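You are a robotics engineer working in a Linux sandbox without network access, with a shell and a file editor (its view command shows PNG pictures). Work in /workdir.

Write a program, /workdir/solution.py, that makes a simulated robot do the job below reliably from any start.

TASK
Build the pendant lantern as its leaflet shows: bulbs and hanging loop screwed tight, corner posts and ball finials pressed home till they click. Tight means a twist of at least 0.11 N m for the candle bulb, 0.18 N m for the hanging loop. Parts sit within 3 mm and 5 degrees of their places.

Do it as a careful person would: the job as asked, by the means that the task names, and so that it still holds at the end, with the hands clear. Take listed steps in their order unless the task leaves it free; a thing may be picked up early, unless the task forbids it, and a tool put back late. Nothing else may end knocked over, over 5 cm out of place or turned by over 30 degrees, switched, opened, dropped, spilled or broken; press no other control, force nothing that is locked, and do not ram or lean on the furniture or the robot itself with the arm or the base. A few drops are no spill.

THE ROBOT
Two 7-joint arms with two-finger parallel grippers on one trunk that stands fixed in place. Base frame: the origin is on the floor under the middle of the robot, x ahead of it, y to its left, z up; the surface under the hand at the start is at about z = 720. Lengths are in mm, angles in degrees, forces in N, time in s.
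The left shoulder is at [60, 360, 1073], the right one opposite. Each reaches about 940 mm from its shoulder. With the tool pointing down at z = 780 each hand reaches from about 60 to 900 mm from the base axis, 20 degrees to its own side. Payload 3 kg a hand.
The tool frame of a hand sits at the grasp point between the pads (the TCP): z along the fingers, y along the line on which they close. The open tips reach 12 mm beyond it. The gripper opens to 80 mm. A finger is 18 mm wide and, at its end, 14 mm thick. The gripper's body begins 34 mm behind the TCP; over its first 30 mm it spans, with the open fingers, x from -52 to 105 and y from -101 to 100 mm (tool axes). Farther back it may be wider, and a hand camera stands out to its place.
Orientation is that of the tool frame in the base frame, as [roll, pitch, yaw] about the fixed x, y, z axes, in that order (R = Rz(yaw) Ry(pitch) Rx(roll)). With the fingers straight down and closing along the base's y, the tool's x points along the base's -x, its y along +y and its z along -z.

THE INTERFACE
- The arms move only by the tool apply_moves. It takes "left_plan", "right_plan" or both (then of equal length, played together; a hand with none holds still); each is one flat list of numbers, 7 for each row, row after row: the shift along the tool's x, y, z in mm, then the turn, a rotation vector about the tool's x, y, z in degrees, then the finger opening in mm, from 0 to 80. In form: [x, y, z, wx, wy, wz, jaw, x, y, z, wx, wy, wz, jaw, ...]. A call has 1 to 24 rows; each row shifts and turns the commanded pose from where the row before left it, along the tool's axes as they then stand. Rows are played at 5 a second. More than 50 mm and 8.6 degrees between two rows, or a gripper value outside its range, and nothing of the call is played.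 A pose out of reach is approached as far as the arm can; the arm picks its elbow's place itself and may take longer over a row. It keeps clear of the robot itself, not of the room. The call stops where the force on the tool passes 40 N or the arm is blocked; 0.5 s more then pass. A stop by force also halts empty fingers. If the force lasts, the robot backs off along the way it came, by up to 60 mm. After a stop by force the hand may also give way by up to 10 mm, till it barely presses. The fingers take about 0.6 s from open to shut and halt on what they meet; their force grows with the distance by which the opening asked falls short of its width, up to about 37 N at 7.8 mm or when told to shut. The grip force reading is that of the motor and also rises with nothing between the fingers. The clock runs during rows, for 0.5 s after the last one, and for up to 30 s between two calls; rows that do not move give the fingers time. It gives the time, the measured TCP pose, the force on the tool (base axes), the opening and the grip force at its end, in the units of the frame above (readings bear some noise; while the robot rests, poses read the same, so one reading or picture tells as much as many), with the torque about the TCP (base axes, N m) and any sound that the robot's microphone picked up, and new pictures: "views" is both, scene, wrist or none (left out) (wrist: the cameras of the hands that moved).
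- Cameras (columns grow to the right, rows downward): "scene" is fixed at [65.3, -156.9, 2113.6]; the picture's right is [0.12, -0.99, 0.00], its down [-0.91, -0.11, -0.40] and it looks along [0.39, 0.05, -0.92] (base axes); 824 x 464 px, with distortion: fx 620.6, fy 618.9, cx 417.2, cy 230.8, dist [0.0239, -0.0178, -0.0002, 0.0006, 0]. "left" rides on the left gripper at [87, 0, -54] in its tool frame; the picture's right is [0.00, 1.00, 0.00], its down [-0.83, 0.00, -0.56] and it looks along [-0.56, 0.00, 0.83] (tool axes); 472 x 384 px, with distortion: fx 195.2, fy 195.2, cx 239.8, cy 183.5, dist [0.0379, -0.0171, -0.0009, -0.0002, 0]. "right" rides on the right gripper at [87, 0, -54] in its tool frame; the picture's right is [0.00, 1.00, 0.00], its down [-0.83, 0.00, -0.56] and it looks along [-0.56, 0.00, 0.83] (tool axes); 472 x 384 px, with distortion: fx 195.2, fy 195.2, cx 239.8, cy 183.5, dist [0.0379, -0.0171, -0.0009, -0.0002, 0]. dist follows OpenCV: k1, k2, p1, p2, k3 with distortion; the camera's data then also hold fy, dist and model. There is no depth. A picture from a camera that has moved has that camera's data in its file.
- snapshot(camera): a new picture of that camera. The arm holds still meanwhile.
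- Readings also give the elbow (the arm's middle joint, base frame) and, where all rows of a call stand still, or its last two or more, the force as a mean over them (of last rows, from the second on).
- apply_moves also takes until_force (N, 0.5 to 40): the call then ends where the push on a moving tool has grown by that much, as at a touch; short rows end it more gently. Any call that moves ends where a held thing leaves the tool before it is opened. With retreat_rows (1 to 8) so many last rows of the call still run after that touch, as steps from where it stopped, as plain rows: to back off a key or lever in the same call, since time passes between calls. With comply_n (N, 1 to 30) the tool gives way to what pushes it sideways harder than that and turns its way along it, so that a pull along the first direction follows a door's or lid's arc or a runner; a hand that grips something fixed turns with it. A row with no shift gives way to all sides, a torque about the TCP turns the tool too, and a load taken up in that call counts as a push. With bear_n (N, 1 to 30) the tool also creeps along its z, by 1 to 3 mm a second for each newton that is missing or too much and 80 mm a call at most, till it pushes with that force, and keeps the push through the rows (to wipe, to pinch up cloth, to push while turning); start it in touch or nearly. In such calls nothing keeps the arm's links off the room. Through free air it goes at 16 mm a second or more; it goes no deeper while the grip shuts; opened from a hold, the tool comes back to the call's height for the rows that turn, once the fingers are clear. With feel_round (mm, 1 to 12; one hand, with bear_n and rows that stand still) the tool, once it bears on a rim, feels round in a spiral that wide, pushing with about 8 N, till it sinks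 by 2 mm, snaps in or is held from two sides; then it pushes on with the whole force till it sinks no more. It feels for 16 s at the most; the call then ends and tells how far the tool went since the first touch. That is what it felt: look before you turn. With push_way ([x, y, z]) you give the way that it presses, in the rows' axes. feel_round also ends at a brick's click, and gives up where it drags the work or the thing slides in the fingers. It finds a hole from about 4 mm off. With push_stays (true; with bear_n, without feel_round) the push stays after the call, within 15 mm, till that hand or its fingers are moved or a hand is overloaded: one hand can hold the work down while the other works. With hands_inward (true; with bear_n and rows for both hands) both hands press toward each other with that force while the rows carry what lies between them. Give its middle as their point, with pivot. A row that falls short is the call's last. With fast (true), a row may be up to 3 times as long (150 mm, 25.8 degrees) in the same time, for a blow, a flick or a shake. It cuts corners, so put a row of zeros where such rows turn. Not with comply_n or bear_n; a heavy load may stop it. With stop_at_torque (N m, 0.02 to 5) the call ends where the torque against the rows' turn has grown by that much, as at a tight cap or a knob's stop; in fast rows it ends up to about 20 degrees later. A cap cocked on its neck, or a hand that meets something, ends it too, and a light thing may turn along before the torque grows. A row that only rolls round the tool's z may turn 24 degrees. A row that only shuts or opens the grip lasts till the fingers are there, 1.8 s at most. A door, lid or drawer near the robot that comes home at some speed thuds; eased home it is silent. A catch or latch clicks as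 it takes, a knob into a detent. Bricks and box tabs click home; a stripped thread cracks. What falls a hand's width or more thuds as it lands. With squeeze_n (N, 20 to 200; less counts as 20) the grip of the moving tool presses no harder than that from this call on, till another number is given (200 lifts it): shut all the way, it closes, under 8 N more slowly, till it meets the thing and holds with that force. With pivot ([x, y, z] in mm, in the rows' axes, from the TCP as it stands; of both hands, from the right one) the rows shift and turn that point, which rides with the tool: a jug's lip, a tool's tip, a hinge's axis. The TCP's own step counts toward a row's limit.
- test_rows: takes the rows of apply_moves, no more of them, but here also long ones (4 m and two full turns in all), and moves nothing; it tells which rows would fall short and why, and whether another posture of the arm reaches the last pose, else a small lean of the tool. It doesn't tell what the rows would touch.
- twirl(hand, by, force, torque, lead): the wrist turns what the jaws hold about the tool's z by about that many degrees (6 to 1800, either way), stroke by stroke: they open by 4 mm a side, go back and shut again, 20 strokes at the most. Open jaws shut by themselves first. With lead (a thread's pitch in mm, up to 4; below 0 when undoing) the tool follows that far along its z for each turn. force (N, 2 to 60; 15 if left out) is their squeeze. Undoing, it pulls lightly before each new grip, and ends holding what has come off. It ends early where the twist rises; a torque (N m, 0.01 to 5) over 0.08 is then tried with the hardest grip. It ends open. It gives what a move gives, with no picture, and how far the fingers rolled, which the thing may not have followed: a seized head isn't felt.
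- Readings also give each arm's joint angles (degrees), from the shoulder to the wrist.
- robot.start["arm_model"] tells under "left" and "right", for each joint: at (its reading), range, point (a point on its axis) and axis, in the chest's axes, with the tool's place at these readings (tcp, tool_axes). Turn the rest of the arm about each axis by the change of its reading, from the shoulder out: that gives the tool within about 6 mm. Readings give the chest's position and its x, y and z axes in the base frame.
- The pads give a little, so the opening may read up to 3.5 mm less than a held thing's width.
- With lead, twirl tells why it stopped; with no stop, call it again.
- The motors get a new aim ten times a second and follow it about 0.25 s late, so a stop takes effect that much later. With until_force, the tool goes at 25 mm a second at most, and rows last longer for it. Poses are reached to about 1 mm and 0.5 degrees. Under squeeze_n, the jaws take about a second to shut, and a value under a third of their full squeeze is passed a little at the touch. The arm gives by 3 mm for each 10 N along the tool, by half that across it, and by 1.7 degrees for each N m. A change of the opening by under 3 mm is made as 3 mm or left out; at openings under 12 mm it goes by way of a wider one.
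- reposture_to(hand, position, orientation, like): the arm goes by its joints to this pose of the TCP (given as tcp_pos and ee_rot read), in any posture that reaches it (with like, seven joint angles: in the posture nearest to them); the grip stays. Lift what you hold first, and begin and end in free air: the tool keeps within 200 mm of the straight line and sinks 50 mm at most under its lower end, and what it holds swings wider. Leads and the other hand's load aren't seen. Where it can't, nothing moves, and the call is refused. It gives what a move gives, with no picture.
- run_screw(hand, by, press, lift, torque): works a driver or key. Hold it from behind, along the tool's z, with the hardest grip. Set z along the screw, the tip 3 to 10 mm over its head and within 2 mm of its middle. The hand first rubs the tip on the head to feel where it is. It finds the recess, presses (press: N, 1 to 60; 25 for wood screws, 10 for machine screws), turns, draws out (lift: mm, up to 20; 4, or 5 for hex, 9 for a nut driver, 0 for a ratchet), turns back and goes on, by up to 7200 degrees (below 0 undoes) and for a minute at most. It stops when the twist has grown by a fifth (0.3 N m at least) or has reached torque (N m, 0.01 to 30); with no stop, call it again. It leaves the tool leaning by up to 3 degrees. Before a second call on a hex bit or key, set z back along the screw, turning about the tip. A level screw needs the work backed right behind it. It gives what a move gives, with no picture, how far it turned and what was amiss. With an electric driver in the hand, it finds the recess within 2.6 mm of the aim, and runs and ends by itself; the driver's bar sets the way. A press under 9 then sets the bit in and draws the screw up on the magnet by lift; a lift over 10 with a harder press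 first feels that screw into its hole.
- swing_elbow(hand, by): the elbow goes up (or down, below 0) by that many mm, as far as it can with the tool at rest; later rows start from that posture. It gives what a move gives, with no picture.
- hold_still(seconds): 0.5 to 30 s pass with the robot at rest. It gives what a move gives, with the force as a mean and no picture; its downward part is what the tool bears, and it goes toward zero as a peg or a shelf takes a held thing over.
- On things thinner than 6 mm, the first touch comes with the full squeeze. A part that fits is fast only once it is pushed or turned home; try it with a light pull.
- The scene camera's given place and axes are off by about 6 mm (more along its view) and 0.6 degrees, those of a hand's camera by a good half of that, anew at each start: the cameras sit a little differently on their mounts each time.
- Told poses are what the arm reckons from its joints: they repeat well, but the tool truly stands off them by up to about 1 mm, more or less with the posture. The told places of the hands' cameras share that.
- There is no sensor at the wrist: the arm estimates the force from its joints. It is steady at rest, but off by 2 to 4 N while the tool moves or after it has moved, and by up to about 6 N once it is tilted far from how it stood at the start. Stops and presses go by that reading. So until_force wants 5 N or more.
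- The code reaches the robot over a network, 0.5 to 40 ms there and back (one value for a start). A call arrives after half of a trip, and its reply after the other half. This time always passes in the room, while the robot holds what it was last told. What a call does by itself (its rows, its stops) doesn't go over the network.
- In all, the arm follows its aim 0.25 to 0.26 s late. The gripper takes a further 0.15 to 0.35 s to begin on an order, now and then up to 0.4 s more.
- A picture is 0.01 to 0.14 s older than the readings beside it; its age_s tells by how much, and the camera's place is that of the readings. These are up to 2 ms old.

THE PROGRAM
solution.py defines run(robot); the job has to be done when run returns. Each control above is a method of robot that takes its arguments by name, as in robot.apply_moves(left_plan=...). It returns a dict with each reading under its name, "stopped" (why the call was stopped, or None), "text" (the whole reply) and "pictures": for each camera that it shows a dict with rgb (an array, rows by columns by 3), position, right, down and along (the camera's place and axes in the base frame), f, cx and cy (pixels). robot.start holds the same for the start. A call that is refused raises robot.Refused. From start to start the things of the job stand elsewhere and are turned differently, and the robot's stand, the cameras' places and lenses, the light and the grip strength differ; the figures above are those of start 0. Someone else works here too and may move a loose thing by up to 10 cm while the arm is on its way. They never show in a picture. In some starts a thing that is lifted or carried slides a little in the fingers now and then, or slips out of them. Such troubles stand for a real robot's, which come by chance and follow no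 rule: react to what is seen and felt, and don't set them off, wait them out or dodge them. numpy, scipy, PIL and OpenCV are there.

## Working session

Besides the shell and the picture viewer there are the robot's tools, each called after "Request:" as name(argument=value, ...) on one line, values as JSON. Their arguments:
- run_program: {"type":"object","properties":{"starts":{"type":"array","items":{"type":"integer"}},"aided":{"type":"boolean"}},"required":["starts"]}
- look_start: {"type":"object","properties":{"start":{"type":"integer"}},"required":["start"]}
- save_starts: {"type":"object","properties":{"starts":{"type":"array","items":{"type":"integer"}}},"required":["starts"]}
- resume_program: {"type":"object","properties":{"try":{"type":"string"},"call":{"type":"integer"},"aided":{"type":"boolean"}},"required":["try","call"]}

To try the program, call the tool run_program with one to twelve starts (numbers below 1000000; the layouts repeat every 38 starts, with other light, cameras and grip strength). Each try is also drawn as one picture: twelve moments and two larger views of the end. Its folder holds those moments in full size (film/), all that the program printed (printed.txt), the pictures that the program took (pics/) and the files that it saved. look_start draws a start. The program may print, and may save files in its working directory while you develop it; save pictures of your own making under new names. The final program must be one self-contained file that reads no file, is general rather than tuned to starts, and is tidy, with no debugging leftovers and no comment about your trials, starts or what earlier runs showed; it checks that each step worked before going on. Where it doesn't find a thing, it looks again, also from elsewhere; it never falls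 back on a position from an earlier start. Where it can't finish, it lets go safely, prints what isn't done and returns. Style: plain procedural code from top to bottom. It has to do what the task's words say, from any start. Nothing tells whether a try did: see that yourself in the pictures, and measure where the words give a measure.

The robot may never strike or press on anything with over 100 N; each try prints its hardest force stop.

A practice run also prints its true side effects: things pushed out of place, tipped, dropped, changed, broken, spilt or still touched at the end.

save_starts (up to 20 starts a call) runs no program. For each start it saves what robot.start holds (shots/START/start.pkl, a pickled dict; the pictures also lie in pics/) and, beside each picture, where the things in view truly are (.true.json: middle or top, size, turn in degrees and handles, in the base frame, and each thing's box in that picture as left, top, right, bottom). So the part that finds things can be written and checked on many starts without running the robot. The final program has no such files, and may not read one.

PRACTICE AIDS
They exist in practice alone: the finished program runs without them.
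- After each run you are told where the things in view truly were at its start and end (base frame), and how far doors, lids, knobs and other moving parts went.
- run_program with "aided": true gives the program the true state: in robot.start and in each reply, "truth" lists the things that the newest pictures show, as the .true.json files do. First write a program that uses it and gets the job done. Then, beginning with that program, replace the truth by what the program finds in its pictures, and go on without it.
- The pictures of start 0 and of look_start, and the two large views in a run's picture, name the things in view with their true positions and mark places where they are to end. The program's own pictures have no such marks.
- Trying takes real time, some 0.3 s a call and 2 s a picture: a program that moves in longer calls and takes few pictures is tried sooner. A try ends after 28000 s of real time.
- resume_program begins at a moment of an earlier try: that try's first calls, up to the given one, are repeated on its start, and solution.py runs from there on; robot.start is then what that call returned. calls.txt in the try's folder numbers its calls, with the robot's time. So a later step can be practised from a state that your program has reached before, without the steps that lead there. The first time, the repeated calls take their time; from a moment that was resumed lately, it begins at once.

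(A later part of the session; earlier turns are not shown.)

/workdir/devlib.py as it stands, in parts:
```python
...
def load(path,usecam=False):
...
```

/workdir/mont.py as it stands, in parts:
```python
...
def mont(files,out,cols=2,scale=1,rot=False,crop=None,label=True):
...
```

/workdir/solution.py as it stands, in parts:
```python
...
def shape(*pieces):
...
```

Request:
run_program(starts=[20,21,22,23,24,25,26,27,28,29,30,31], aided=false)

```text
start 20: the program ran to its end; ended at 1834 s after 845 calls; force stops 0; side effects: none; picture: runs/039_start20/film.png
truly, at the start (base frame, mm): lantern base middle [675.0, 0.0, 765.0], turned -90.0 degrees; drip cup middle [910.0, -146.0, 726.0], turned -34.0 degrees; candle sleeve middle [550.0, -105.0, 747.0], turned 73.0 degrees; drip cup middle [494.0, 71.0, 726.0], turned 144.0 degrees; candle sleeve middle [777.0, -157.0, 747.0], turned 106.0 degrees; drip cup middle [803.0, 31.0, 726.0], turned -170.0 degrees; candle sleeve middle [600.0, -142.0, 747.0], turned 50.0 degrees; lantern roof middle [654.0, 244.0, 756.0], turned -10.0 degrees; crown collar middle [857.0, -324.0, 726.0], turned -122.0 degrees; candle bulb middle [467.0, -178.0, 736.0], turned -72.0 degrees; candle bulb middle [711.0, -141.0, 736.0], turned 179.0 degrees; candle bulb middle [531.0, -395.0, 736.0], turned 25.0 degrees; corner post middle [596.0, 404.0, 825.0], turned -93.0 degrees; ball finial middle [513.0, 230.0, 729.0], turned -175.0 degrees; corner post middle [652.0, 400.0, 825.0], turned -93.0 degrees; ball finial middle [791.0, 239.0, 729.0], turned -131.0 degrees
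truly, at the end (base frame, mm): lantern base middle [673.0, -1.0, 765.0], turned -89.0 degrees; drip cup middle [654.0, 32.0, 748.0], turned -63.0 degrees; candle sleeve middle [655.0, -33.0, 781.0], turned 75.0 degrees; drip cup middle [711.0, 0.0, 748.0], turned 150.0 degrees; candle sleeve middle [653.0, 30.0, 781.0], turned 107.0 degrees; drip cup middle [655.0, -33.0, 748.0], turned -124.0 degrees; candle sleeve middle [711.0, 0.0, 781.0], turned 51.0 degrees; lantern roof middle [673.0, -1.0, 939.0], turned 1.0 degrees; crown collar middle [673.0, -1.0, 961.0], turned -121.0 degrees; candle bulb middle [710.0, 0.0, 837.0], turned -63.0 degrees; candle bulb middle [654.0, 31.0, 837.0], turned 166.0 degrees; candle bulb middle [655.0, -33.0, 837.0], turned -64.0 degrees; corner post middle [748.0, -72.0, 826.0], turned -88.0 degrees; ball finial middle [748.0, -72.0, 928.0], turned -110.0 degrees; corner post middle [602.0, -75.0, 826.0], turned -89.0 degrees; ball finial middle [602.0, -75.0, 928.0], turned -160.0 degrees
The lantern is built.

start 21: the program ran to its end; ended at 1953 s after 932 calls; force stops 0; side effects: none; picture: runs/039_start21/film.png
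truly, at the start (base frame, mm): lantern base middle [739.0, -76.0, 765.0], turned -89.0 degrees; drip cup middle [868.0, -482.0, 726.0], turned 179.0 degrees; candle sleeve middle [530.0, -45.0, 747.0], turned -119.0 degrees; drip cup middle [553.0, -229.0, 726.0], turned -137.0 degrees; candle sleeve middle [652.0, -196.0, 747.0], turned 124.0 degrees; drip cup middle [651.0, -536.0, 726.0], turned -131.0 degrees; candle sleeve middle [746.0, -514.0, 747.0], turned -5.0 degrees; lantern roof middle [755.0, 115.0, 756.0], turned -90.0 degrees; crown collar middle [800.0, -243.0, 726.0], turned 127.0 degrees; candle bulb middle [649.0, -274.0, 736.0], turned -44.0 degrees; candle bulb middle [814.0, -497.0, 736.0], turned -120.0 degrees; candle bulb middle [795.0, -360.0, 736.0], turned 78.0 degrees; corner post middle [615.0, 273.0, 825.0], turned -94.0 degrees; ball finial middle [530.0, 190.0, 729.0], turned 108.0 degrees; corner post middle [671.0, 269.0, 825.0], turned -94.0 degrees; ball finial middle [841.0, 288.0, 729.0], turned -178.0 degrees
truly, at the end (base frame, mm): lantern base middle [739.0, -77.0, 765.0], turned -89.0 degrees; drip cup middle [719.0, -46.0, 748.0], turned 150.0 degrees; candle sleeve middle [775.0, -76.0, 781.0], turned -117.0 degrees; drip cup middle [776.0, -76.0, 748.0], turned -136.0 degrees; candle sleeve middle [719.0, -45.0, 781.0], turned 125.0 degrees; drip cup middle [722.0, -109.0, 748.0], turned -130.0 degrees; candle sleeve middle [720.0, -110.0, 781.0], turned -1.0 degrees; lantern roof middle [739.0, -77.0, 939.0], turned -89.0 degrees; crown collar middle [739.0, -78.0, 961.0], turned 98.0 degrees; candle bulb middle [776.0, -76.0, 837.0], turned -78.0 degrees; candle bulb middle [721.0, -110.0, 837.0], turned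 -33.0 degrees; candle bulb middle [720.0, -46.0, 837.0], turned 162.0 degrees; corner post middle [814.0, -148.0, 826.0], turned -88.0 degrees; ball finial middle [814.0, -148.0, 928.0], turned -114.0 degrees; corner post middle [810.0, -2.0, 826.0], turned -89.0 degrees; ball finial middle [664.0, -6.0, 928.0], turned -146.0 degrees
Setback: a finial is no longer where it was.
The lantern is built.

start 22: the program ran to its end; ended at 1967 s after 837 calls; force stops 0; side effects: none; picture: runs/039_start22/film.png
truly, at the start (base frame, mm): lantern base middle [513.0, -143.0, 765.0], turned -98.0 degrees; drip cup middle [634.0, -486.0, 726.0], turned -156.0 degrees; candle sleeve middle [377.0, -399.0, 747.0], turned 34.0 degrees; drip cup middle [322.0, -332.0, 726.0], turned -14.0 degrees; candle sleeve middle [706.0, -256.0, 747.0], turned -77.0 degrees; drip cup middle [285.0, -170.0, 726.0], turned 10.0 degrees; candle sleeve middle [288.0, -395.0, 747.0], turned -176.0 degrees; lantern roof middle [463.0, 86.0, 756.0], turned -91.0 degrees; crown collar middle [561.0, -289.0, 726.0], turned -37.0 degrees; candle bulb middle [612.0, -546.0, 736.0], turned -111.0 degrees; candle bulb middle [576.0, -383.0, 736.0], turned -154.0 degrees; candle bulb middle [311.0, -241.0, 736.0], turned -39.0 degrees; corner post middle [397.0, 243.0, 825.0], turned -87.0 degrees; ball finial middle [315.0, 185.0, 729.0], turned 10.0 degrees; corner post middle [453.0, 246.0, 825.0], turned -87.0 degrees; ball finial middle [407.0, -299.0, 729.0], turned -25.0 degrees
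truly, at the end (base frame, mm): lantern base middle [512.0, -142.0, 765.0], turned -97.0 degrees; drip cup middle [490.0, -172.0, 748.0], turned -149.0 degrees; candle sleeve middle [490.0, -172.0, 781.0], turned 86.0 degrees; drip cup middle [498.0, -109.0, 748.0], turned -6.0 degrees; candle sleeve middle [549.0, -148.0, 781.0], turned -67.0 degrees; drip cup middle [549.0, -148.0, 748.0], turned 18.0 degrees; candle sleeve middle [498.0, -109.0, 781.0], turned 175.0 degrees; lantern roof middle [512.0, -142.0, 939.0], turned -98.0 degrees; crown collar middle [512.0, -142.0, 961.0], turned -1.0 degrees; candle bulb middle [549.0, -147.0, 837.0], turned -41.0 degrees; candle bulb middle [498.0, -108.0, 837.0], turned 154.0 degrees; candle bulb middle [490.0, -172.0, 837.0], turned -147.0 degrees; corner post middle [576.0, -224.0, 826.0], turned -97.0 degrees; ball finial middle [431.0, -206.0, 928.0], turned -111.0 degrees; corner post middle [594.0, -79.0, 826.0], turned -97.0 degrees; ball finial middle [449.0, -61.0, 928.0], turned 86.0 degrees
The lantern is built.

start 23: the program ran to its end; ended at 1906 s after 837 calls; force stops 0; side effects: none; picture: runs/039_start23/film.png
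truly, at the start (base frame, mm): lantern base middle [728.0, -30.0, 765.0], turned -18.0 degrees; drip cup middle [574.0, -225.0, 726.0], turned 94.0 degrees; candle sleeve middle [457.0, -299.0, 747.0], turned 28.0 degrees; drip cup middle [764.0, -218.0, 726.0], turned 38.0 degrees; candle sleeve middle [586.0, -139.0, 747.0], turned -9.0 degrees; drip cup middle [905.0, -124.0, 726.0], turned -171.0 degrees; candle sleeve middle [848.0, -256.0, 747.0], turned 33.0 degrees; lantern roof middle [752.0, 198.0, 756.0], turned -95.0 degrees; crown collar middle [598.0, -442.0, 726.0], turned 53.0 degrees; candle bulb middle [513.0, -311.0, 736.0], turned -47.0 degrees; candle bulb middle [496.0, -63.0, 736.0], turned 149.0 degrees; candle bulb middle [844.0, -322.0, 736.0], turned -78.0 degrees; corner post middle [574.0, 408.0, 825.0], turned -93.0 degrees; ball finial middle [504.0, 398.0, 729.0], turned -21.0 degrees; corner post middle [630.0, 405.0, 825.0], turned -93.0 degrees; ball finial middle [556.0, 252.0, 729.0], turned -158.0 degrees
truly, at the end (base frame, mm): lantern base middle [727.0, -30.0, 765.0], turned -19.0 degrees; drip cup middle [752.0, -58.0, 748.0], turned 105.0 degrees; candle sleeve middle [739.0, 6.0, 781.0], turned 27.0 degrees; drip cup middle [738.0, 5.0, 748.0], turned 20.0 degrees; candle sleeve middle [751.0, -57.0, 781.0], turned -14.0 degrees; drip cup middle [692.0, -38.0, 748.0], turned 156.0 degrees; candle sleeve middle [691.0, -37.0, 781.0], turned 30.0 degrees; lantern roof middle [727.0, -29.0, 939.0], turned -109.0 degrees; crown collar middle [727.0, -29.0, 961.0], turned 49.0 degrees; candle bulb middle [739.0, 5.0, 837.0], turned 171.0 degrees; candle bulb middle [752.0, -57.0, 837.0], turned -68.0 degrees; candle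 bulb middle [691.0, -37.0, 837.0], turned 171.0 degrees; corner post middle [682.0, 63.0, 826.0], turned -109.0 degrees; ball finial middle [682.0, 63.0, 928.0], turned 63.0 degrees; corner post middle [635.0, -75.0, 826.0], turned -109.0 degrees; ball finial middle [820.0, 16.0, 928.0], turned 92.0 degrees
The lantern is built.

start 24: the program ran to its end; ended at 2000 s after 917 calls; force stops 0; side effects: none; picture: runs/039_start24/film.png
truly, at the start (base frame, mm): lantern base middle [601.0, -28.0, 765.0], turned -90.0 degrees; drip cup middle [415.0, -171.0, 726.0], turned 91.0 degrees; candle sleeve middle [464.0, -16.0, 747.0], turned -87.0 degrees; drip cup middle [469.0, -434.0, 726.0], turned 83.0 degrees; candle sleeve middle [850.0, -85.0, 747.0], turned -9.0 degrees; drip cup middle [743.0, 29.0, 726.0], turned -69.0 degrees; candle sleeve middle [496.0, -248.0, 747.0], turned 4.0 degrees; lantern roof middle [630.0, 168.0, 756.0], turned -84.0 degrees; crown collar middle [728.0, -290.0, 726.0], turned 178.0 degrees; candle bulb middle [347.0, -142.0, 736.0], turned 103.0 degrees; candle bulb middle [717.0, -246.0, 736.0], turned -91.0 degrees; candle bulb middle [676.0, -208.0, 736.0], turned -63.0 degrees; corner post middle [532.0, 358.0, 825.0], turned -86.0 degrees; ball finial middle [448.0, 77.0, 729.0], turned 95.0 degrees; corner post middle [587.0, 362.0, 825.0], turned -86.0 degrees; ball finial middle [410.0, -21.0, 729.0], turned 174.0 degrees
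truly, at the end (base frame, mm): lantern base middle [601.0, -28.0, 765.0], turned -90.0 degrees; drip cup middle [638.0, -28.0, 748.0], turned 91.0 degrees; candle sleeve middle [638.0, -28.0, 781.0], turned -86.0 degrees; drip cup middle [583.0, -59.0, 748.0], turned 79.0 degrees; candle sleeve middle [583.0, 5.0, 781.0], turned 51.0 degrees; drip cup middle [583.0, 4.0, 748.0], turned -84.0 degrees; candle sleeve middle [583.0, -59.0, 781.0], turned 4.0 degrees; lantern roof middle [601.0, -28.0, 939.0], turned -91.0 degrees; crown collar middle [602.0, -27.0, 961.0], turned 178.0 degrees; candle bulb middle [638.0, -28.0, 837.0], turned 99.0 degrees; candle bulb middle [583.0, -60.0, 837.0], turned -80.0 degrees; candle bulb middle [583.0, 4.0, 837.0], turned 158.0 degrees; corner post middle [528.0, 45.0, 826.0], turned -90.0 degrees; ball finial middle [674.0, 45.0, 928.0], turned 41.0 degrees; corner post middle [528.0, -101.0, 826.0], turned -90.0 degrees; ball finial middle [528.0, -101.0, 928.0], turned -161.0 degrees
Setback: the post slipped out of the fingers.
Setback: the finial slipped out of the fingers.
The lantern is built.

start 25: the program ran to its end; ended at 2003 s after 894 calls; force stops 0; side effects: none; picture: runs/039_start25/film.png
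truly, at the start (base frame, mm): lantern base middle [675.0, -50.0, 765.0], turned -90.0 degrees; drip cup middle [885.0, -285.0, 726.0], turned 120.0 degrees; candle sleeve middle [588.0, -446.0, 747.0], turned 166.0 degrees; drip cup middle [482.0, -74.0, 726.0], turned -130.0 degrees; candle sleeve middle [791.0, -266.0, 747.0], turned 11.0 degrees; drip cup middle [598.0, -288.0, 726.0], turned -180.0 degrees; candle sleeve middle [813.0, -17.0, 747.0], turned 115.0 degrees; lantern roof middle [644.0, 204.0, 756.0], turned 98.0 degrees; crown collar middle [751.0, -440.0, 726.0], turned 44.0 degrees; candle bulb middle [656.0, -187.0, 736.0], turned 83.0 degrees; candle bulb middle [523.0, -106.0, 736.0], turned -72.0 degrees; candle bulb middle [468.0, -175.0, 736.0], turned -83.0 degrees; corner post middle [645.0, 358.0, 825.0], turned -91.0 degrees; ball finial middle [444.0, 134.0, 729.0], turned -50.0 degrees; corner post middle [701.0, 357.0, 825.0], turned -91.0 degrees; ball finial middle [822.0, -99.0, 729.0], turned 131.0 degrees
truly, at the end (base frame, mm): lantern base middle [675.0, -50.0, 765.0], turned -90.0 degrees; drip cup middle [656.0, -17.0, 748.0], turned 90.0 degrees; candle sleeve middle [712.0, -50.0, 781.0], turned 165.0 degrees; drip cup middle [657.0, -81.0, 748.0], turned -100.0 degrees; candle sleeve middle [657.0, -82.0, 781.0], turned 15.0 degrees; drip cup middle [712.0, -50.0, 748.0], turned -179.0 degrees; candle sleeve middle [656.0, -18.0, 781.0], turned 117.0 degrees; lantern roof middle [675.0, -50.0, 939.0], turned 90.0 degrees; crown collar middle [675.0, -50.0, 961.0], turned 44.0 degrees; candle bulb middle [656.0, -18.0, 837.0], turned 158.0 degrees; candle bulb middle [656.0, -82.0, 837.0], turned -125.0 degrees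; candle bulb middle [712.0, -50.0, 837.0], turned -50.0 degrees; corner post middle [748.0, -122.0, 826.0], turned -180.0 degrees; ball finial middle [748.0, -122.0, 928.0], turned -110.0 degrees; corner post middle [747.0, 24.0, 826.0], turned -90.0 degrees; ball finial middle [601.0, 23.0, 928.0], turned 135.0 degrees
The lantern is built.

start 26: the program ran to its end; ended at 2511 s after 1253 calls; force stops 0; side effects: ln finial0 on the floor; picture: runs/039_start26/film.png
truly, at the start (base frame, mm): lantern base middle [606.0, -23.0, 765.0], turned 2.0 degrees; drip cup middle [785.0, 55.0, 726.0], turned 178.0 degrees; candle sleeve middle [514.0, -400.0, 747.0], turned -104.0 degrees; drip cup middle [476.0, -7.0, 726.0], turned 170.0 degrees; candle sleeve middle [580.0, -403.0, 747.0], turned 174.0 degrees; drip cup middle [762.0, -49.0, 726.0], turned -14.0 degrees; candle sleeve middle [583.0, -249.0, 747.0], turned -85.0 degrees; lantern roof middle [707.0, 188.0, 756.0], turned -92.0 degrees; crown collar middle [844.0, -87.0, 726.0], turned -48.0 degrees; candle bulb middle [517.0, -149.0, 736.0], turned -156.0 degrees; candle bulb middle [684.0, -186.0, 736.0], turned 148.0 degrees; candle bulb middle [625.0, -163.0, 736.0], turned 102.0 degrees; corner post middle [549.0, 359.0, 825.0], turned -84.0 degrees; ball finial middle [483.0, 439.0, 729.0], turned -51.0 degrees; corner post middle [605.0, 364.0, 825.0], turned -84.0 degrees; ball finial middle [471.0, -207.0, 729.0], turned 8.0 degrees
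truly, at the end (base frame, mm): lantern base middle [606.0, -24.0, 765.0], turned 2.0 degrees; drip cup middle [605.0, 13.0, 748.0], turned 150.0 degrees; candle sleeve middle [605.0, 12.0, 781.0], turned -102.0 degrees; drip cup middle [639.0, -42.0, 748.0], turned 173.0 degrees; candle sleeve middle [575.0, -44.0, 781.0], turned 176.0 degrees; drip cup middle [575.0, -43.0, 748.0], turned -8.0 degrees; candle sleeve middle [640.0, -42.0, 781.0], turned -79.0 degrees; lantern roof middle [606.0, -24.0, 939.0], turned -88.0 degrees; crown collar middle [844.0, -87.0, 726.0], turned -48.0 degrees; candle bulb middle [605.0, 13.0, 837.0], turned 146.0 degrees; candle bulb middle [575.0, -44.0, 837.0], turned 178.0 degrees; corner post middle [530.0, 46.0, 826.0], turned 2.0 degrees; ball finial middle [85.0, -307.0, 9.0], turned -56.0 degrees; corner post middle [536.0, -100.0, 826.0], turned -88.0 degrees; ball finial middle [682.0, -94.0, 928.0], turned -81.0 degrees; corner post middle [676.0, 52.0, 826.0], turned -88.0 degrees
Setback: a cup is no longer where it was.
Setback: the sleeve slid in the fingers.
Setback: the post slipped out of the fingers.
Setback: the finial slipped out of the fingers.
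Setback: no finial is within reach.
Setback: no finial is within reach.
Setback: no finial is within reach.
Setback: no finial is within reach.
Setback: no finial is within reach.
Setback: it took a push to get at a finial.
Setback: no finial is within reach.
Not built in: finial, collar, loop.

start 27: the program ran to its end; ended at 1816 s after 802 calls; force stops 0; side effects: none; picture: runs/039_start27/film.png
truly, at the start (base frame, mm): lantern base middle [715.0, 27.0, 765.0], turned -180.0 degrees; drip cup middle [512.0, 104.0, 726.0], turned 86.0 degrees; candle sleeve middle [576.0, -33.0, 747.0], turned 14.0 degrees; drip cup middle [439.0, -240.0, 726.0], turned 163.0 degrees; candle sleeve middle [519.0, -253.0, 747.0], turned -145.0 degrees; drip cup middle [435.0, 113.0, 726.0], turned 48.0 degrees; candle sleeve middle [453.0, 13.0, 747.0], turned 88.0 degrees; lantern roof middle [655.0, 215.0, 756.0], turned -90.0 degrees; crown collar middle [525.0, -154.0, 726.0], turned -64.0 degrees; candle bulb middle [716.0, -186.0, 736.0], turned 94.0 degrees; candle bulb middle [611.0, -145.0, 736.0], turned -57.0 degrees; candle bulb middle [482.0, -223.0, 736.0], turned 19.0 degrees; corner post middle [512.0, 358.0, 825.0], turned -90.0 degrees; ball finial middle [541.0, 220.0, 729.0], turned 25.0 degrees; corner post middle [568.0, 358.0, 825.0], turned -90.0 degrees; ball finial middle [471.0, 239.0, 729.0], turned -71.0 degrees
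truly, at the end (base frame, mm): lantern base middle [715.0, 27.0, 765.0], turned -180.0 degrees; drip cup middle [747.0, 46.0, 748.0], turned 86.0 degrees; candle sleeve middle [746.0, 46.0, 781.0], turned 14.0 degrees; drip cup middle [683.0, 46.0, 748.0], turned 134.0 degrees; candle sleeve middle [682.0, 47.0, 781.0], turned -146.0 degrees; drip cup middle [715.0, -10.0, 748.0], turned 48.0 degrees; candle sleeve middle [715.0, -10.0, 781.0], turned 90.0 degrees; lantern roof middle [715.0, 27.0, 939.0], turned -89.0 degrees; crown collar middle [715.0, 27.0, 961.0], turned -63.0 degrees; candle bulb middle [715.0, -10.0, 837.0], turned -66.0 degrees; candle bulb middle [683.0, 46.0, 837.0], turned 176.0 degrees; candle bulb middle [747.0, 46.0, 837.0], turned -11.0 degrees; corner post middle [641.0, 100.0, 826.0], turned -89.0 degrees; ball finial middle [787.0, 101.0, 928.0], turned 78.0 degrees; corner post middle [642.0, -46.0, 826.0], turned -90.0 degrees; ball finial middle [642.0, -46.0, 928.0], turned -104.0 degrees
The lantern is built.

start 28: the program ran to its end; ended at 1857 s after 821 calls; force stops 0; side effects: none; picture: runs/039_start28/film.png
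truly, at the start (base frame, mm): lantern base middle [626.0, -9.0, 765.0], turned -86.0 degrees; drip cup middle [488.0, 54.0, 726.0], turned -108.0 degrees; candle sleeve middle [751.0, -104.0, 747.0], turned -140.0 degrees; drip cup middle [813.0, -147.0, 726.0], turned 147.0 degrees; candle sleeve middle [478.0, -21.0, 747.0], turned 72.0 degrees; drip cup middle [545.0, -245.0, 726.0], turned 82.0 degrees; candle sleeve middle [649.0, -396.0, 747.0], turned -95.0 degrees; lantern roof middle [664.0, 214.0, 756.0], turned -68.0 degrees; crown collar middle [625.0, -177.0, 726.0], turned 56.0 degrees; candle bulb middle [702.0, -401.0, 736.0], turned 96.0 degrees; candle bulb middle [429.0, -159.0, 736.0], turned 26.0 degrees; candle bulb middle [770.0, 7.0, 736.0], turned 24.0 degrees; corner post middle [521.0, 370.0, 825.0], turned -90.0 degrees; ball finial middle [441.0, 281.0, 729.0], turned 27.0 degrees; corner post middle [577.0, 370.0, 825.0], turned -90.0 degrees; ball finial middle [433.0, 167.0, 729.0], turned 19.0 degrees
truly, at the end (base frame, mm): lantern base middle [625.0, -10.0, 765.0], turned -86.0 degrees; drip cup middle [609.0, -43.0, 748.0], turned -103.0 degrees; candle sleeve middle [609.0, -43.0, 781.0], turned -136.0 degrees; drip cup middle [604.0, 21.0, 748.0], turned 121.0 degrees; candle sleeve middle [661.0, -7.0, 781.0], turned 63.0 degrees; drip cup middle [662.0, -7.0, 748.0], turned 86.0 degrees; candle sleeve middle [603.0, 21.0, 781.0], turned -90.0 degrees; lantern roof middle [625.0, -10.0, 939.0], turned -86.0 degrees; crown collar middle [625.0, -9.0, 961.0], turned 60.0 degrees; candle bulb middle [604.0, 21.0, 837.0], turned 137.0 degrees; candle bulb middle [662.0, -7.0, 837.0], turned -61.0 degrees; candle bulb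 middle [609.0, -43.0, 837.0], turned -61.0 degrees; corner post middle [547.0, 57.0, 826.0], turned -86.0 degrees; ball finial middle [547.0, 57.0, 928.0], turned 133.0 degrees; corner post middle [558.0, -88.0, 826.0], turned -85.0 degrees; ball finial middle [558.0, -88.0, 928.0], turned -113.0 degrees
The lantern is built.

start 29: the program ran to its end; ended at 2013 s after 902 calls; force stops 0; side effects: none; picture: runs/039_start29/film.png
truly, at the start (base frame, mm): lantern base middle [733.0, -85.0, 765.0], turned -94.0 degrees; drip cup middle [681.0, -233.0, 726.0], turned 160.0 degrees; candle sleeve middle [592.0, -142.0, 747.0], turned -158.0 degrees; drip cup middle [899.0, -205.0, 726.0], turned -26.0 degrees; candle sleeve middle [589.0, -39.0, 747.0], turned -112.0 degrees; drip cup middle [808.0, -294.0, 726.0], turned -114.0 degrees; candle sleeve middle [531.0, -422.0, 747.0], turned 79.0 degrees; lantern roof middle [790.0, 126.0, 756.0], turned -95.0 degrees; crown collar middle [586.0, 48.0, 726.0], turned -117.0 degrees; candle bulb middle [909.0, -338.0, 736.0], turned -49.0 degrees; candle bulb middle [884.0, -123.0, 736.0], turned 37.0 degrees; candle bulb middle [587.0, -464.0, 736.0], turned -86.0 degrees; corner post middle [607.0, 303.0, 825.0], turned -84.0 degrees; ball finial middle [647.0, 149.0, 729.0], turned 71.0 degrees; corner post middle [663.0, 309.0, 825.0], turned -84.0 degrees; ball finial middle [623.0, 196.0, 729.0], turned -1.0 degrees
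truly, at the end (base frame, mm): lantern base middle [733.0, -84.0, 765.0], turned -94.0 degrees; drip cup middle [771.0, -87.0, 748.0], turned 156.0 degrees; candle sleeve middle [712.0, -115.0, 781.0], turned -148.0 degrees; drip cup middle [716.0, -52.0, 748.0], turned -62.0 degrees; candle sleeve middle [770.0, -88.0, 781.0], turned -116.0 degrees; drip cup middle [712.0, -115.0, 748.0], turned -114.0 degrees; candle sleeve middle [717.0, -52.0, 781.0], turned 74.0 degrees; lantern roof middle [733.0, -84.0, 939.0], turned -95.0 degrees; crown collar middle [732.0, -84.0, 961.0], turned -122.0 degrees; candle bulb middle [717.0, -51.0, 837.0], turned 156.0 degrees; candle bulb middle [712.0, -115.0, 837.0], turned 166.0 degrees; candle bulb middle [770.0, -87.0, 837.0], turned -82.0 degrees; corner post middle [801.0, -162.0, 826.0], turned -94.0 degrees; ball finial middle [811.0, -17.0, 928.0], turned 77.0 degrees; corner post middle [811.0, -17.0, 826.0], turned -94.0 degrees; ball finial middle [655.0, -152.0, 928.0], turned 179.0 degrees
Setback: a cup is no longer where it was.
The lantern is built.

start 30: the program ran to its end; ended at 2060 s after 970 calls; force stops 0; side effects: none; picture: runs/039_start30/film.png
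truly, at the start (base frame, mm): lantern base middle [479.0, -142.0, 765.0], turned -97.0 degrees; drip cup middle [291.0, -203.0, 726.0], turned -44.0 degrees; candle sleeve middle [540.0, -558.0, 747.0], turned 82.0 degrees; drip cup middle [611.0, -327.0, 726.0], turned 67.0 degrees; candle sleeve middle [647.0, -228.0, 747.0], turned 57.0 degrees; drip cup middle [672.0, -452.0, 726.0], turned -171.0 degrees; candle sleeve middle [672.0, -350.0, 747.0], turned 141.0 degrees; lantern roof middle [505.0, 65.0, 756.0], turned -90.0 degrees; crown collar middle [789.0, -353.0, 726.0], turned 157.0 degrees; candle bulb middle [335.0, -290.0, 736.0], turned -75.0 degrees; candle bulb middle [308.0, -412.0, 736.0], turned -131.0 degrees; candle bulb middle [267.0, -316.0, 736.0], turned 66.0 degrees; corner post middle [394.0, 200.0, 825.0], turned -88.0 degrees; ball finial middle [327.0, 202.0, 729.0], turned -22.0 degrees; corner post middle [450.0, 202.0, 825.0], turned -88.0 degrees; ball finial middle [352.0, -88.0, 729.0], turned 46.0 degrees
truly, at the end (base frame, mm): lantern base middle [478.0, -142.0, 765.0], turned -97.0 degrees; drip cup middle [456.0, -173.0, 748.0], turned -51.0 degrees; candle sleeve middle [456.0, -171.0, 781.0], turned 89.0 degrees; drip cup middle [464.0, -108.0, 748.0], turned 61.0 degrees; candle sleeve middle [464.0, -109.0, 781.0], turned 66.0 degrees; drip cup middle [516.0, -146.0, 748.0], turned -177.0 degrees; candle sleeve middle [516.0, -147.0, 781.0], turned 149.0 degrees; lantern roof middle [478.0, -142.0, 939.0], turned -97.0 degrees; crown collar middle [478.0, -143.0, 961.0], turned 151.0 degrees; candle bulb middle [515.0, -147.0, 837.0], turned 93.0 degrees; candle bulb middle [456.0, -172.0, 837.0], turned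 -56.0 degrees; candle bulb middle [464.0, -108.0, 837.0], turned 93.0 degrees; corner post middle [542.0, -223.0, 826.0], turned -97.0 degrees; ball finial middle [414.0, -61.0, 928.0], turned 73.0 degrees; corner post middle [559.0, -78.0, 826.0], turned -97.0 degrees; ball finial middle [559.0, -78.0, 928.0], turned -163.0 degrees
Setback: a finial is no longer where it was.
Setback: the collar slipped out of the fingers.
The lantern is built.

start 31: the program ran to its end; ended at 2083 s after 988 calls; force stops 0; side effects: none; picture: runs/039_start31/film.png
truly, at the start (base frame, mm): lantern base middle [645.0, 74.0, 765.0], turned 3.0 degrees; drip cup middle [809.0, -145.0, 726.0], turned 119.0 degrees; candle sleeve middle [766.0, 25.0, 747.0], turned -57.0 degrees; drip cup middle [609.0, -61.0, 726.0], turned 38.0 degrees; candle sleeve middle [591.0, -144.0, 747.0], turned 65.0 degrees; drip cup middle [496.0, -236.0, 726.0], turned -88.0 degrees; candle sleeve middle [877.0, -87.0, 747.0], turned 44.0 degrees; lantern roof middle [687.0, 276.0, 756.0], turned 90.0 degrees; crown collar middle [864.0, -254.0, 726.0], turned -57.0 degrees; candle bulb middle [772.0, -19.0, 736.0], turned 156.0 degrees; candle bulb middle [841.0, -309.0, 736.0], turned -38.0 degrees; candle bulb middle [774.0, -86.0, 736.0], turned 0.0 degrees; corner post middle [571.0, 420.0, 825.0], turned -90.0 degrees; ball finial middle [504.0, 393.0, 729.0], turned 93.0 degrees; corner post middle [627.0, 420.0, 825.0], turned -90.0 degrees; ball finial middle [770.0, 95.0, 729.0], turned 137.0 degrees
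truly, at the end (base frame, mm): lantern base middle [644.0, 74.0, 765.0], turned 3.0 degrees; drip cup middle [614.0, 54.0, 748.0], turned 122.0 degrees; candle sleeve middle [642.0, 110.0, 781.0], turned -9.0 degrees; drip cup middle [642.0, 111.0, 748.0], turned 40.0 degrees; candle sleeve middle [677.0, 57.0, 781.0], turned 69.0 degrees; drip cup middle [678.0, 56.0, 748.0], turned -85.0 degrees; candle sleeve middle [613.0, 54.0, 781.0], turned 16.0 degrees; lantern roof middle [644.0, 73.0, 939.0], turned 93.0 degrees; crown collar middle [645.0, 73.0, 961.0], turned -50.0 degrees; candle bulb middle [642.0, 111.0, 837.0], turned 178.0 degrees; candle bulb middle [613.0, 53.0, 837.0], turned -166.0 degrees; candle bulb middle [677.0, 57.0, 837.0], turned -44.0 degrees; corner post middle [567.0, 142.0, 826.0], turned -87.0 degrees; ball finial middle [575.0, -3.0, 928.0], turned 169.0 degrees; corner post middle [575.0, -3.0, 826.0], turned -87.0 degrees; ball finial middle [721.0, 5.0, 928.0], turned -98.0 degrees
Setback: the post slipped out of the fingers.
The lantern is built.
```

```bash
cd /workdir && cp solution.py final_039.py && cp -r src src_039 && ls runs/039_start26/pics | wc -l && ls runs/039_start26/pics | tail -4 && cat runs/039_start20/pics/$(ls runs/039_start20/pics | grep json | tail -1) | cut -c1-600; cat mont.py; cat > t.py <<'E'
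import cv2,glob,numpy as np
ims=[]
for s in range(20,32):
    im=cv2.imread(sorted(glob.glob(f'runs/039_start{s}/film/*.png'))[-1])
    if s==20: print(im.shape)
    h,w=im.shape[:2]
    im=cv2.resize(im[int(.1*h):int(.85*h),int(.33*w):int(.78*w)],(400,400),interpolation=cv2.INTER_CUBIC)
    cv2.putText(im,str(s),(5,22),0,.7,(0,0,255),2); ims.append(im)
cv2.imwrite('v/ends39.png',np.vstack([np.hstack(ims[i:i+4]) for i in (0,4,8)]))
E
python3 t.py
```

```text
580
993_right.json
993_right.png
997_right.json
997_right.png
{"position": [754.7, -29.5, 1111.0], "right": [-0.3231, -0.9464, -0.0032], "down": [-0.7852, 0.2662, 0.5592], "along": [-0.5283, 0.1832, -0.829], "f": 195.2, "cx": 239.8, "cy": 183.5, "fy": 195.2, "dist": [0.0379, -0.0171, -0.0009, -0.0002, 0], "model": "radial", "age_s": 0.034}
import cv2,numpy as np,sys,glob
def mont(files,out,cols=2,scale=1,rot=False,crop=None,label=True):
    ims=[]
    for f in files:
        im=cv2.imread(f) if isinstance(f,str) else f
        if crop: im=im[crop[1]:crop[3],crop[0]:crop[2]]
        if rot: im=im[::-1,::-1]
        im=cv2.resize(im,None,fx=scale,fy=scale,interpolation=cv2.INTER_CUBIC if scale>=1 else cv2.INTER_AREA)
        if label and isinstance(f,str): cv2.putText(im,f.split('/')[-1][:-4],(3,14),0,0.5,(0,255,255),1)
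        ims.append(im)
    H=max(i.shape[0] for i in ims);W=max(i.shape[1] for i in ims)
    ims=[cv2.copyMakeBorder(i,0,H-i.shape[0],0,W-i.shape[1],0) for i in ims]
    while len(ims)%cols: ims.append(np.zeros_like(ims[0]))
    cv2.imwrite(out,np.vstack([np.hstack(ims[i:i+cols]) for i in range(0,len(ims),cols)]))
(400, 640, 3)
```

View /workdir/v/ends39.png

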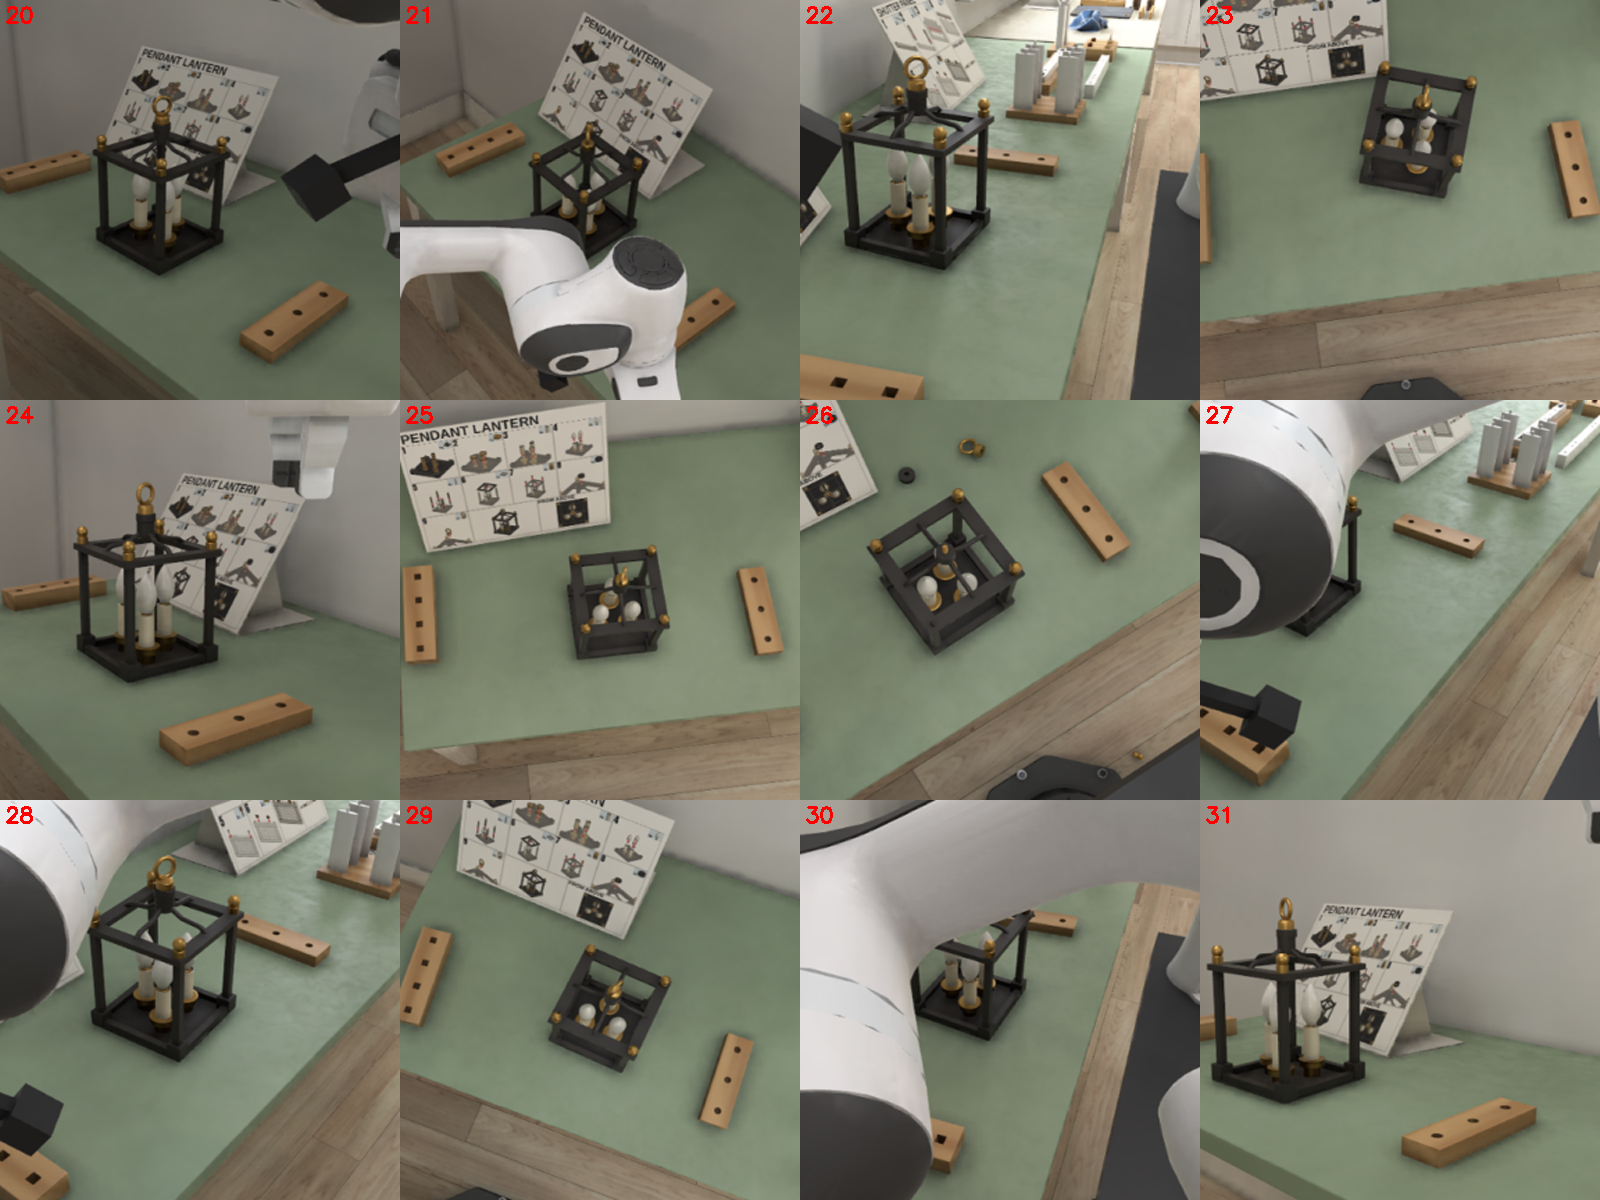

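View /workdir/runs/039_start26/film.png

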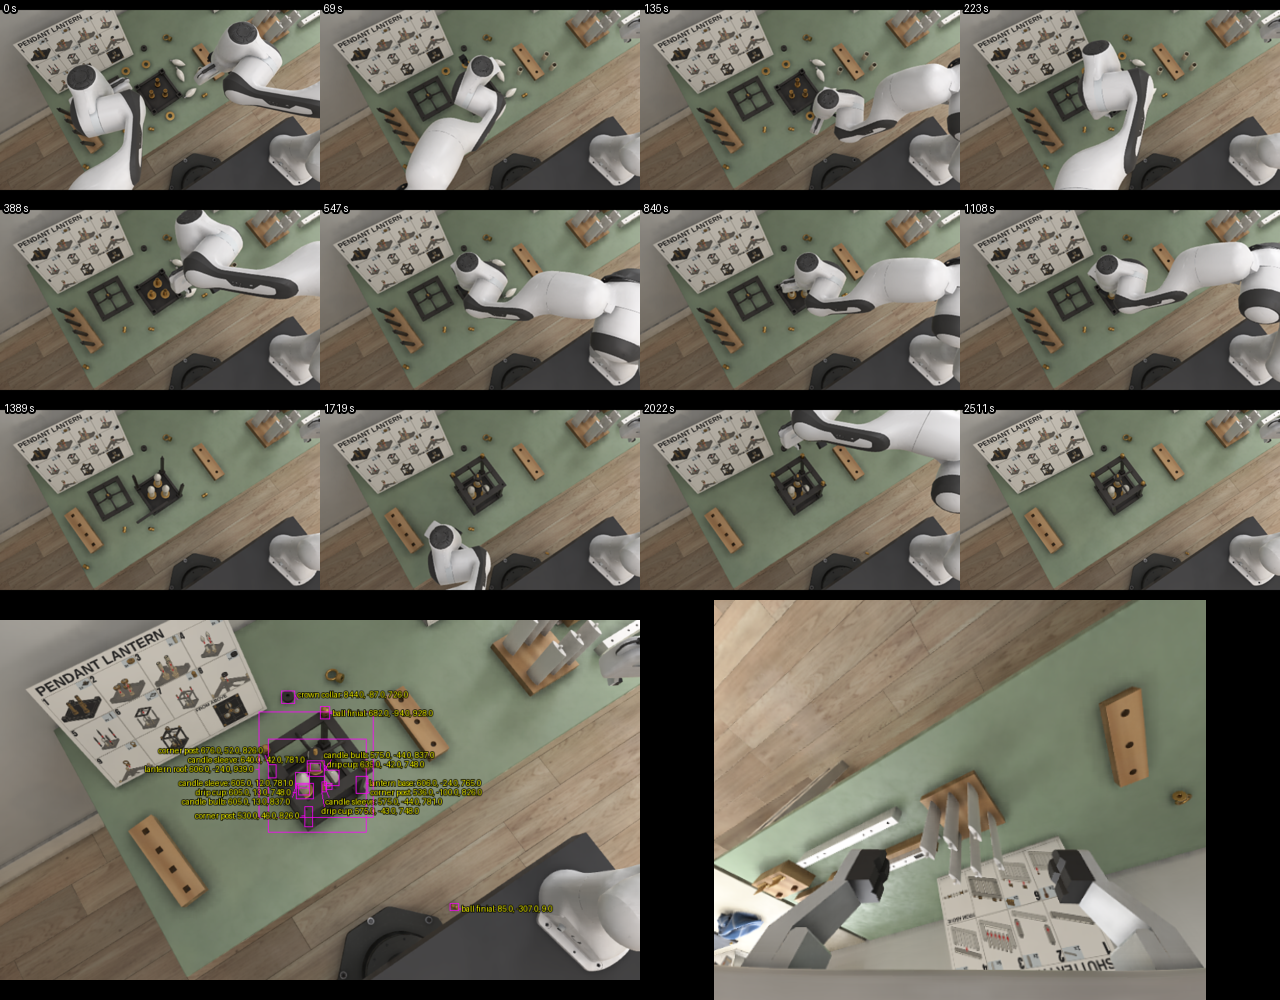

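```bash
cd /workdir && grep -n "hold_still" runs/039_start26/calls.txt; awk '$1>=880 && $1<=960' runs/039_start26/calls.txt | awk '{printf "%s:%s:%s ", $1,$2,substr($4,1,4)}'; echo; cat runs/039_start26/printed.txt | head -3; python3 - <<'E'
import glob,json
fs=sorted(glob.glob('runs/039_start26/pics/*.json'),key=lambda f:int(f.split('/')[-1].split('_')[0]))
snaps=[l.split() for l in open('runs/039_start26/calls.txt') if 'snapshot' in l]
fs=[f for f in fs if not f.split('/')[-1].startswith('000')]
print(len(fs),len(snaps))
for f,s in zip(fs,snaps):
    if 1640<float(s[1])<1800:
        d=json.load(open(f)); print(s[0],s[1],f.split('/')[-1][:-5],d['position'],[round(a,2) for a in d['along']])
E
```

```text
617:617 1280.1 s hold_still
832:832 1716.2 s hold_still
880:1781.8:appl 881:1781.8:snap 882:1784.9:appl 883:1785.6:appl 884:1785.7:snap 885:1788.7:appl 886:1789.4:appl 887:1789.5:snap 888:1822.0:appl 889:1822.8:appl 890:1822.8:snap 891:1824.2:appl 892:1825.0:appl 893:1827.1:appl 894:1828.8:appl 895:1830.6:appl 896:1831.3:appl 897:1831.3:snap 898:1839.2:appl 899:1840.7:appl 900:1841.5:appl 901:1841.5:snap 902:1842.5:appl 903:1843.3:appl 904:1843.3:snap 905:1844.5:appl 906:1845.2:appl 907:1845.2:snap 908:1846.2:appl 909:1847.0:appl 910:1849.0:appl 911:1850.7:appl 912:1852.5:appl 913:1855.7:appl 914:1857.2:appl 915:1862.0:appl 916:1863.7:appl 917:1865.7:appl 918:1866.4:appl 919:1866.4:snap 920:1897.8:appl 921:1899.1:appl 922:1900.3:appl 923:1905.1:appl 924:1907.9:appl 925:1909.4:appl 926:1909.4:snap 927:1911.4:appl 928:1912.1:appl 929:1912.2:snap 930:1914.2:appl 931:1914.9:appl 932:1914.9:snap 933:1916.9:appl 934:1917.7:appl 935:1917.7:snap 936:1919.8:appl 937:1920.6:appl 938:1920.6:snap 939:1922.8:appl 940:1923.5:appl 941:1923.5:snap 942:1927.6:appl 943:1929.2:repo 944:1931.2:appl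 945:1933.0:appl 946:1933.7:appl 947:1933.7:snap 948:1935.7:appl 949:1936.5:appl 950:1936.5:snap 951:1938.5:appl 952:1939.2:appl 953:1939.2:snap 954:1941.2:appl 955:1942.0:appl 956:1942.0:snap 957:1943.8:appl 958:1944.5:appl 959:1944.5:snap 960:1946.6:appl 
Setback: a cup is no longer where it was.
Setback: the sleeve slid in the fingers.
Setback: the post slipped out of the fingers.
287 287
797 1645.1 853_left [467.9, 258.2, 838.8] [0.4, -0.3, -0.86]
801 1655.3 857_left [728.4, 107.9, 1051.0] [-0.19, -0.81, -0.56]
804 1657.4 860_left [688.8, 107.7, 1041.3] [-0.19, -0.81, -0.56]
807 1659.3 863_left [690.2, 109.7, 1032.6] [-0.18, -0.81, -0.56]
819 1682.9 875_left [594.9, 25.8, 1052.4] [0.54, 0.18, -0.82]
822 1698.6 878_left [412.7, 400.4, 840.7] [0.44, 0.25, -0.86]
829 1707.2 885_left [412.6, 399.0, 840.7] [0.43, 0.25, -0.86]
840 1728.3 897_right [425.5, -479.5, 1126.9] [0.15, 0.0, -0.99]
843 1731.9 900_right [610.5, -478.8, 1115.3] [0.33, -0.0, -0.94]
846 1734.7 903_right [609.8, -299.1, 1116.0] [0.33, 0.0, -0.94]
849 1738.2 906_right [424.3, -299.2, 1126.6] [0.16, 0.0, -0.99]
852 1740.9 909_right [423.6, -119.7, 1127.3] [0.16, 0.0, -0.99]
855 1743.7 912_right [610.6, -118.4, 1115.2] [0.33, 0.0, -0.94]
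860 1752.5 917_left [424.5, 379.6, 1125.7] [0.16, 0.0, -0.99]
863 1755.2 920_left [610.9, 380.1, 1114.5] [0.33, 0.0, -0.94]
866 1757.8 923_left [611.1, 209.9, 1114.4] [0.33, 0.0, -0.94]
869 1760.6 926_left [424.3, 211.1, 1124.5] [0.17, -0.0, -0.99]
872 1763.3 929_left [424.1, 40.4, 1125.0] [0.17, -0.0, -0.99]
875 1766.1 932_left [610.7, 40.3, 1114.8] [0.33, 0.0, -0.95]
878 1778.0 935_left [702.5, 358.9, 908.1] [-0.4, -0.09, -0.91]
881 1781.8 938_left [619.7, 421.9, 907.4] [0.02, -0.41, -0.91]
884 1785.7 941_left [543.1, 350.4, 907.7] [0.41, -0.05, -0.91]
887 1789.5 944_left [599.5, 262.9, 907.6] [0.12, 0.39, -0.91]
```

```bash
cd /workdir && awk '$1>=822 && $1<=838' runs/039_start26/calls.txt | tr '\n' ';'; python3 - <<'E'
from mont import *
import glob
def last(s,k=1): return sorted(glob.glob(f'runs/039_start{s}/pics/*.png'),key=lambda f:int(f.split('/')[-1].split('_')[0]))[-k]
p='runs/039_start26/pics/'
mont([p+'878_left.png',p+'885_left.png',p+'917_left.png',p+'941_left.png',last(27),last(30)],'v/a.png',cols=3,scale=1)
E
```

```text
822 1698.6 s snapshot;823 1700.1 s apply_moves;824 1700.8 s apply_moves;825 1703.0 s apply_moves;826 1704.7 s apply_moves;827 1706.4 s apply_moves;828 1707.2 s apply_moves;829 1707.2 s snapshot;830 1713.9 s apply_moves;831 1714.7 s apply_moves;832 1716.2 s hold_still;833 1717.5 s apply_moves;834 1719.3 s apply_moves;835 1720.4 s apply_moves;836 1723.8 s apply_moves;837 1725.8 s apply_moves;838 1727.6 s apply_moves;
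```

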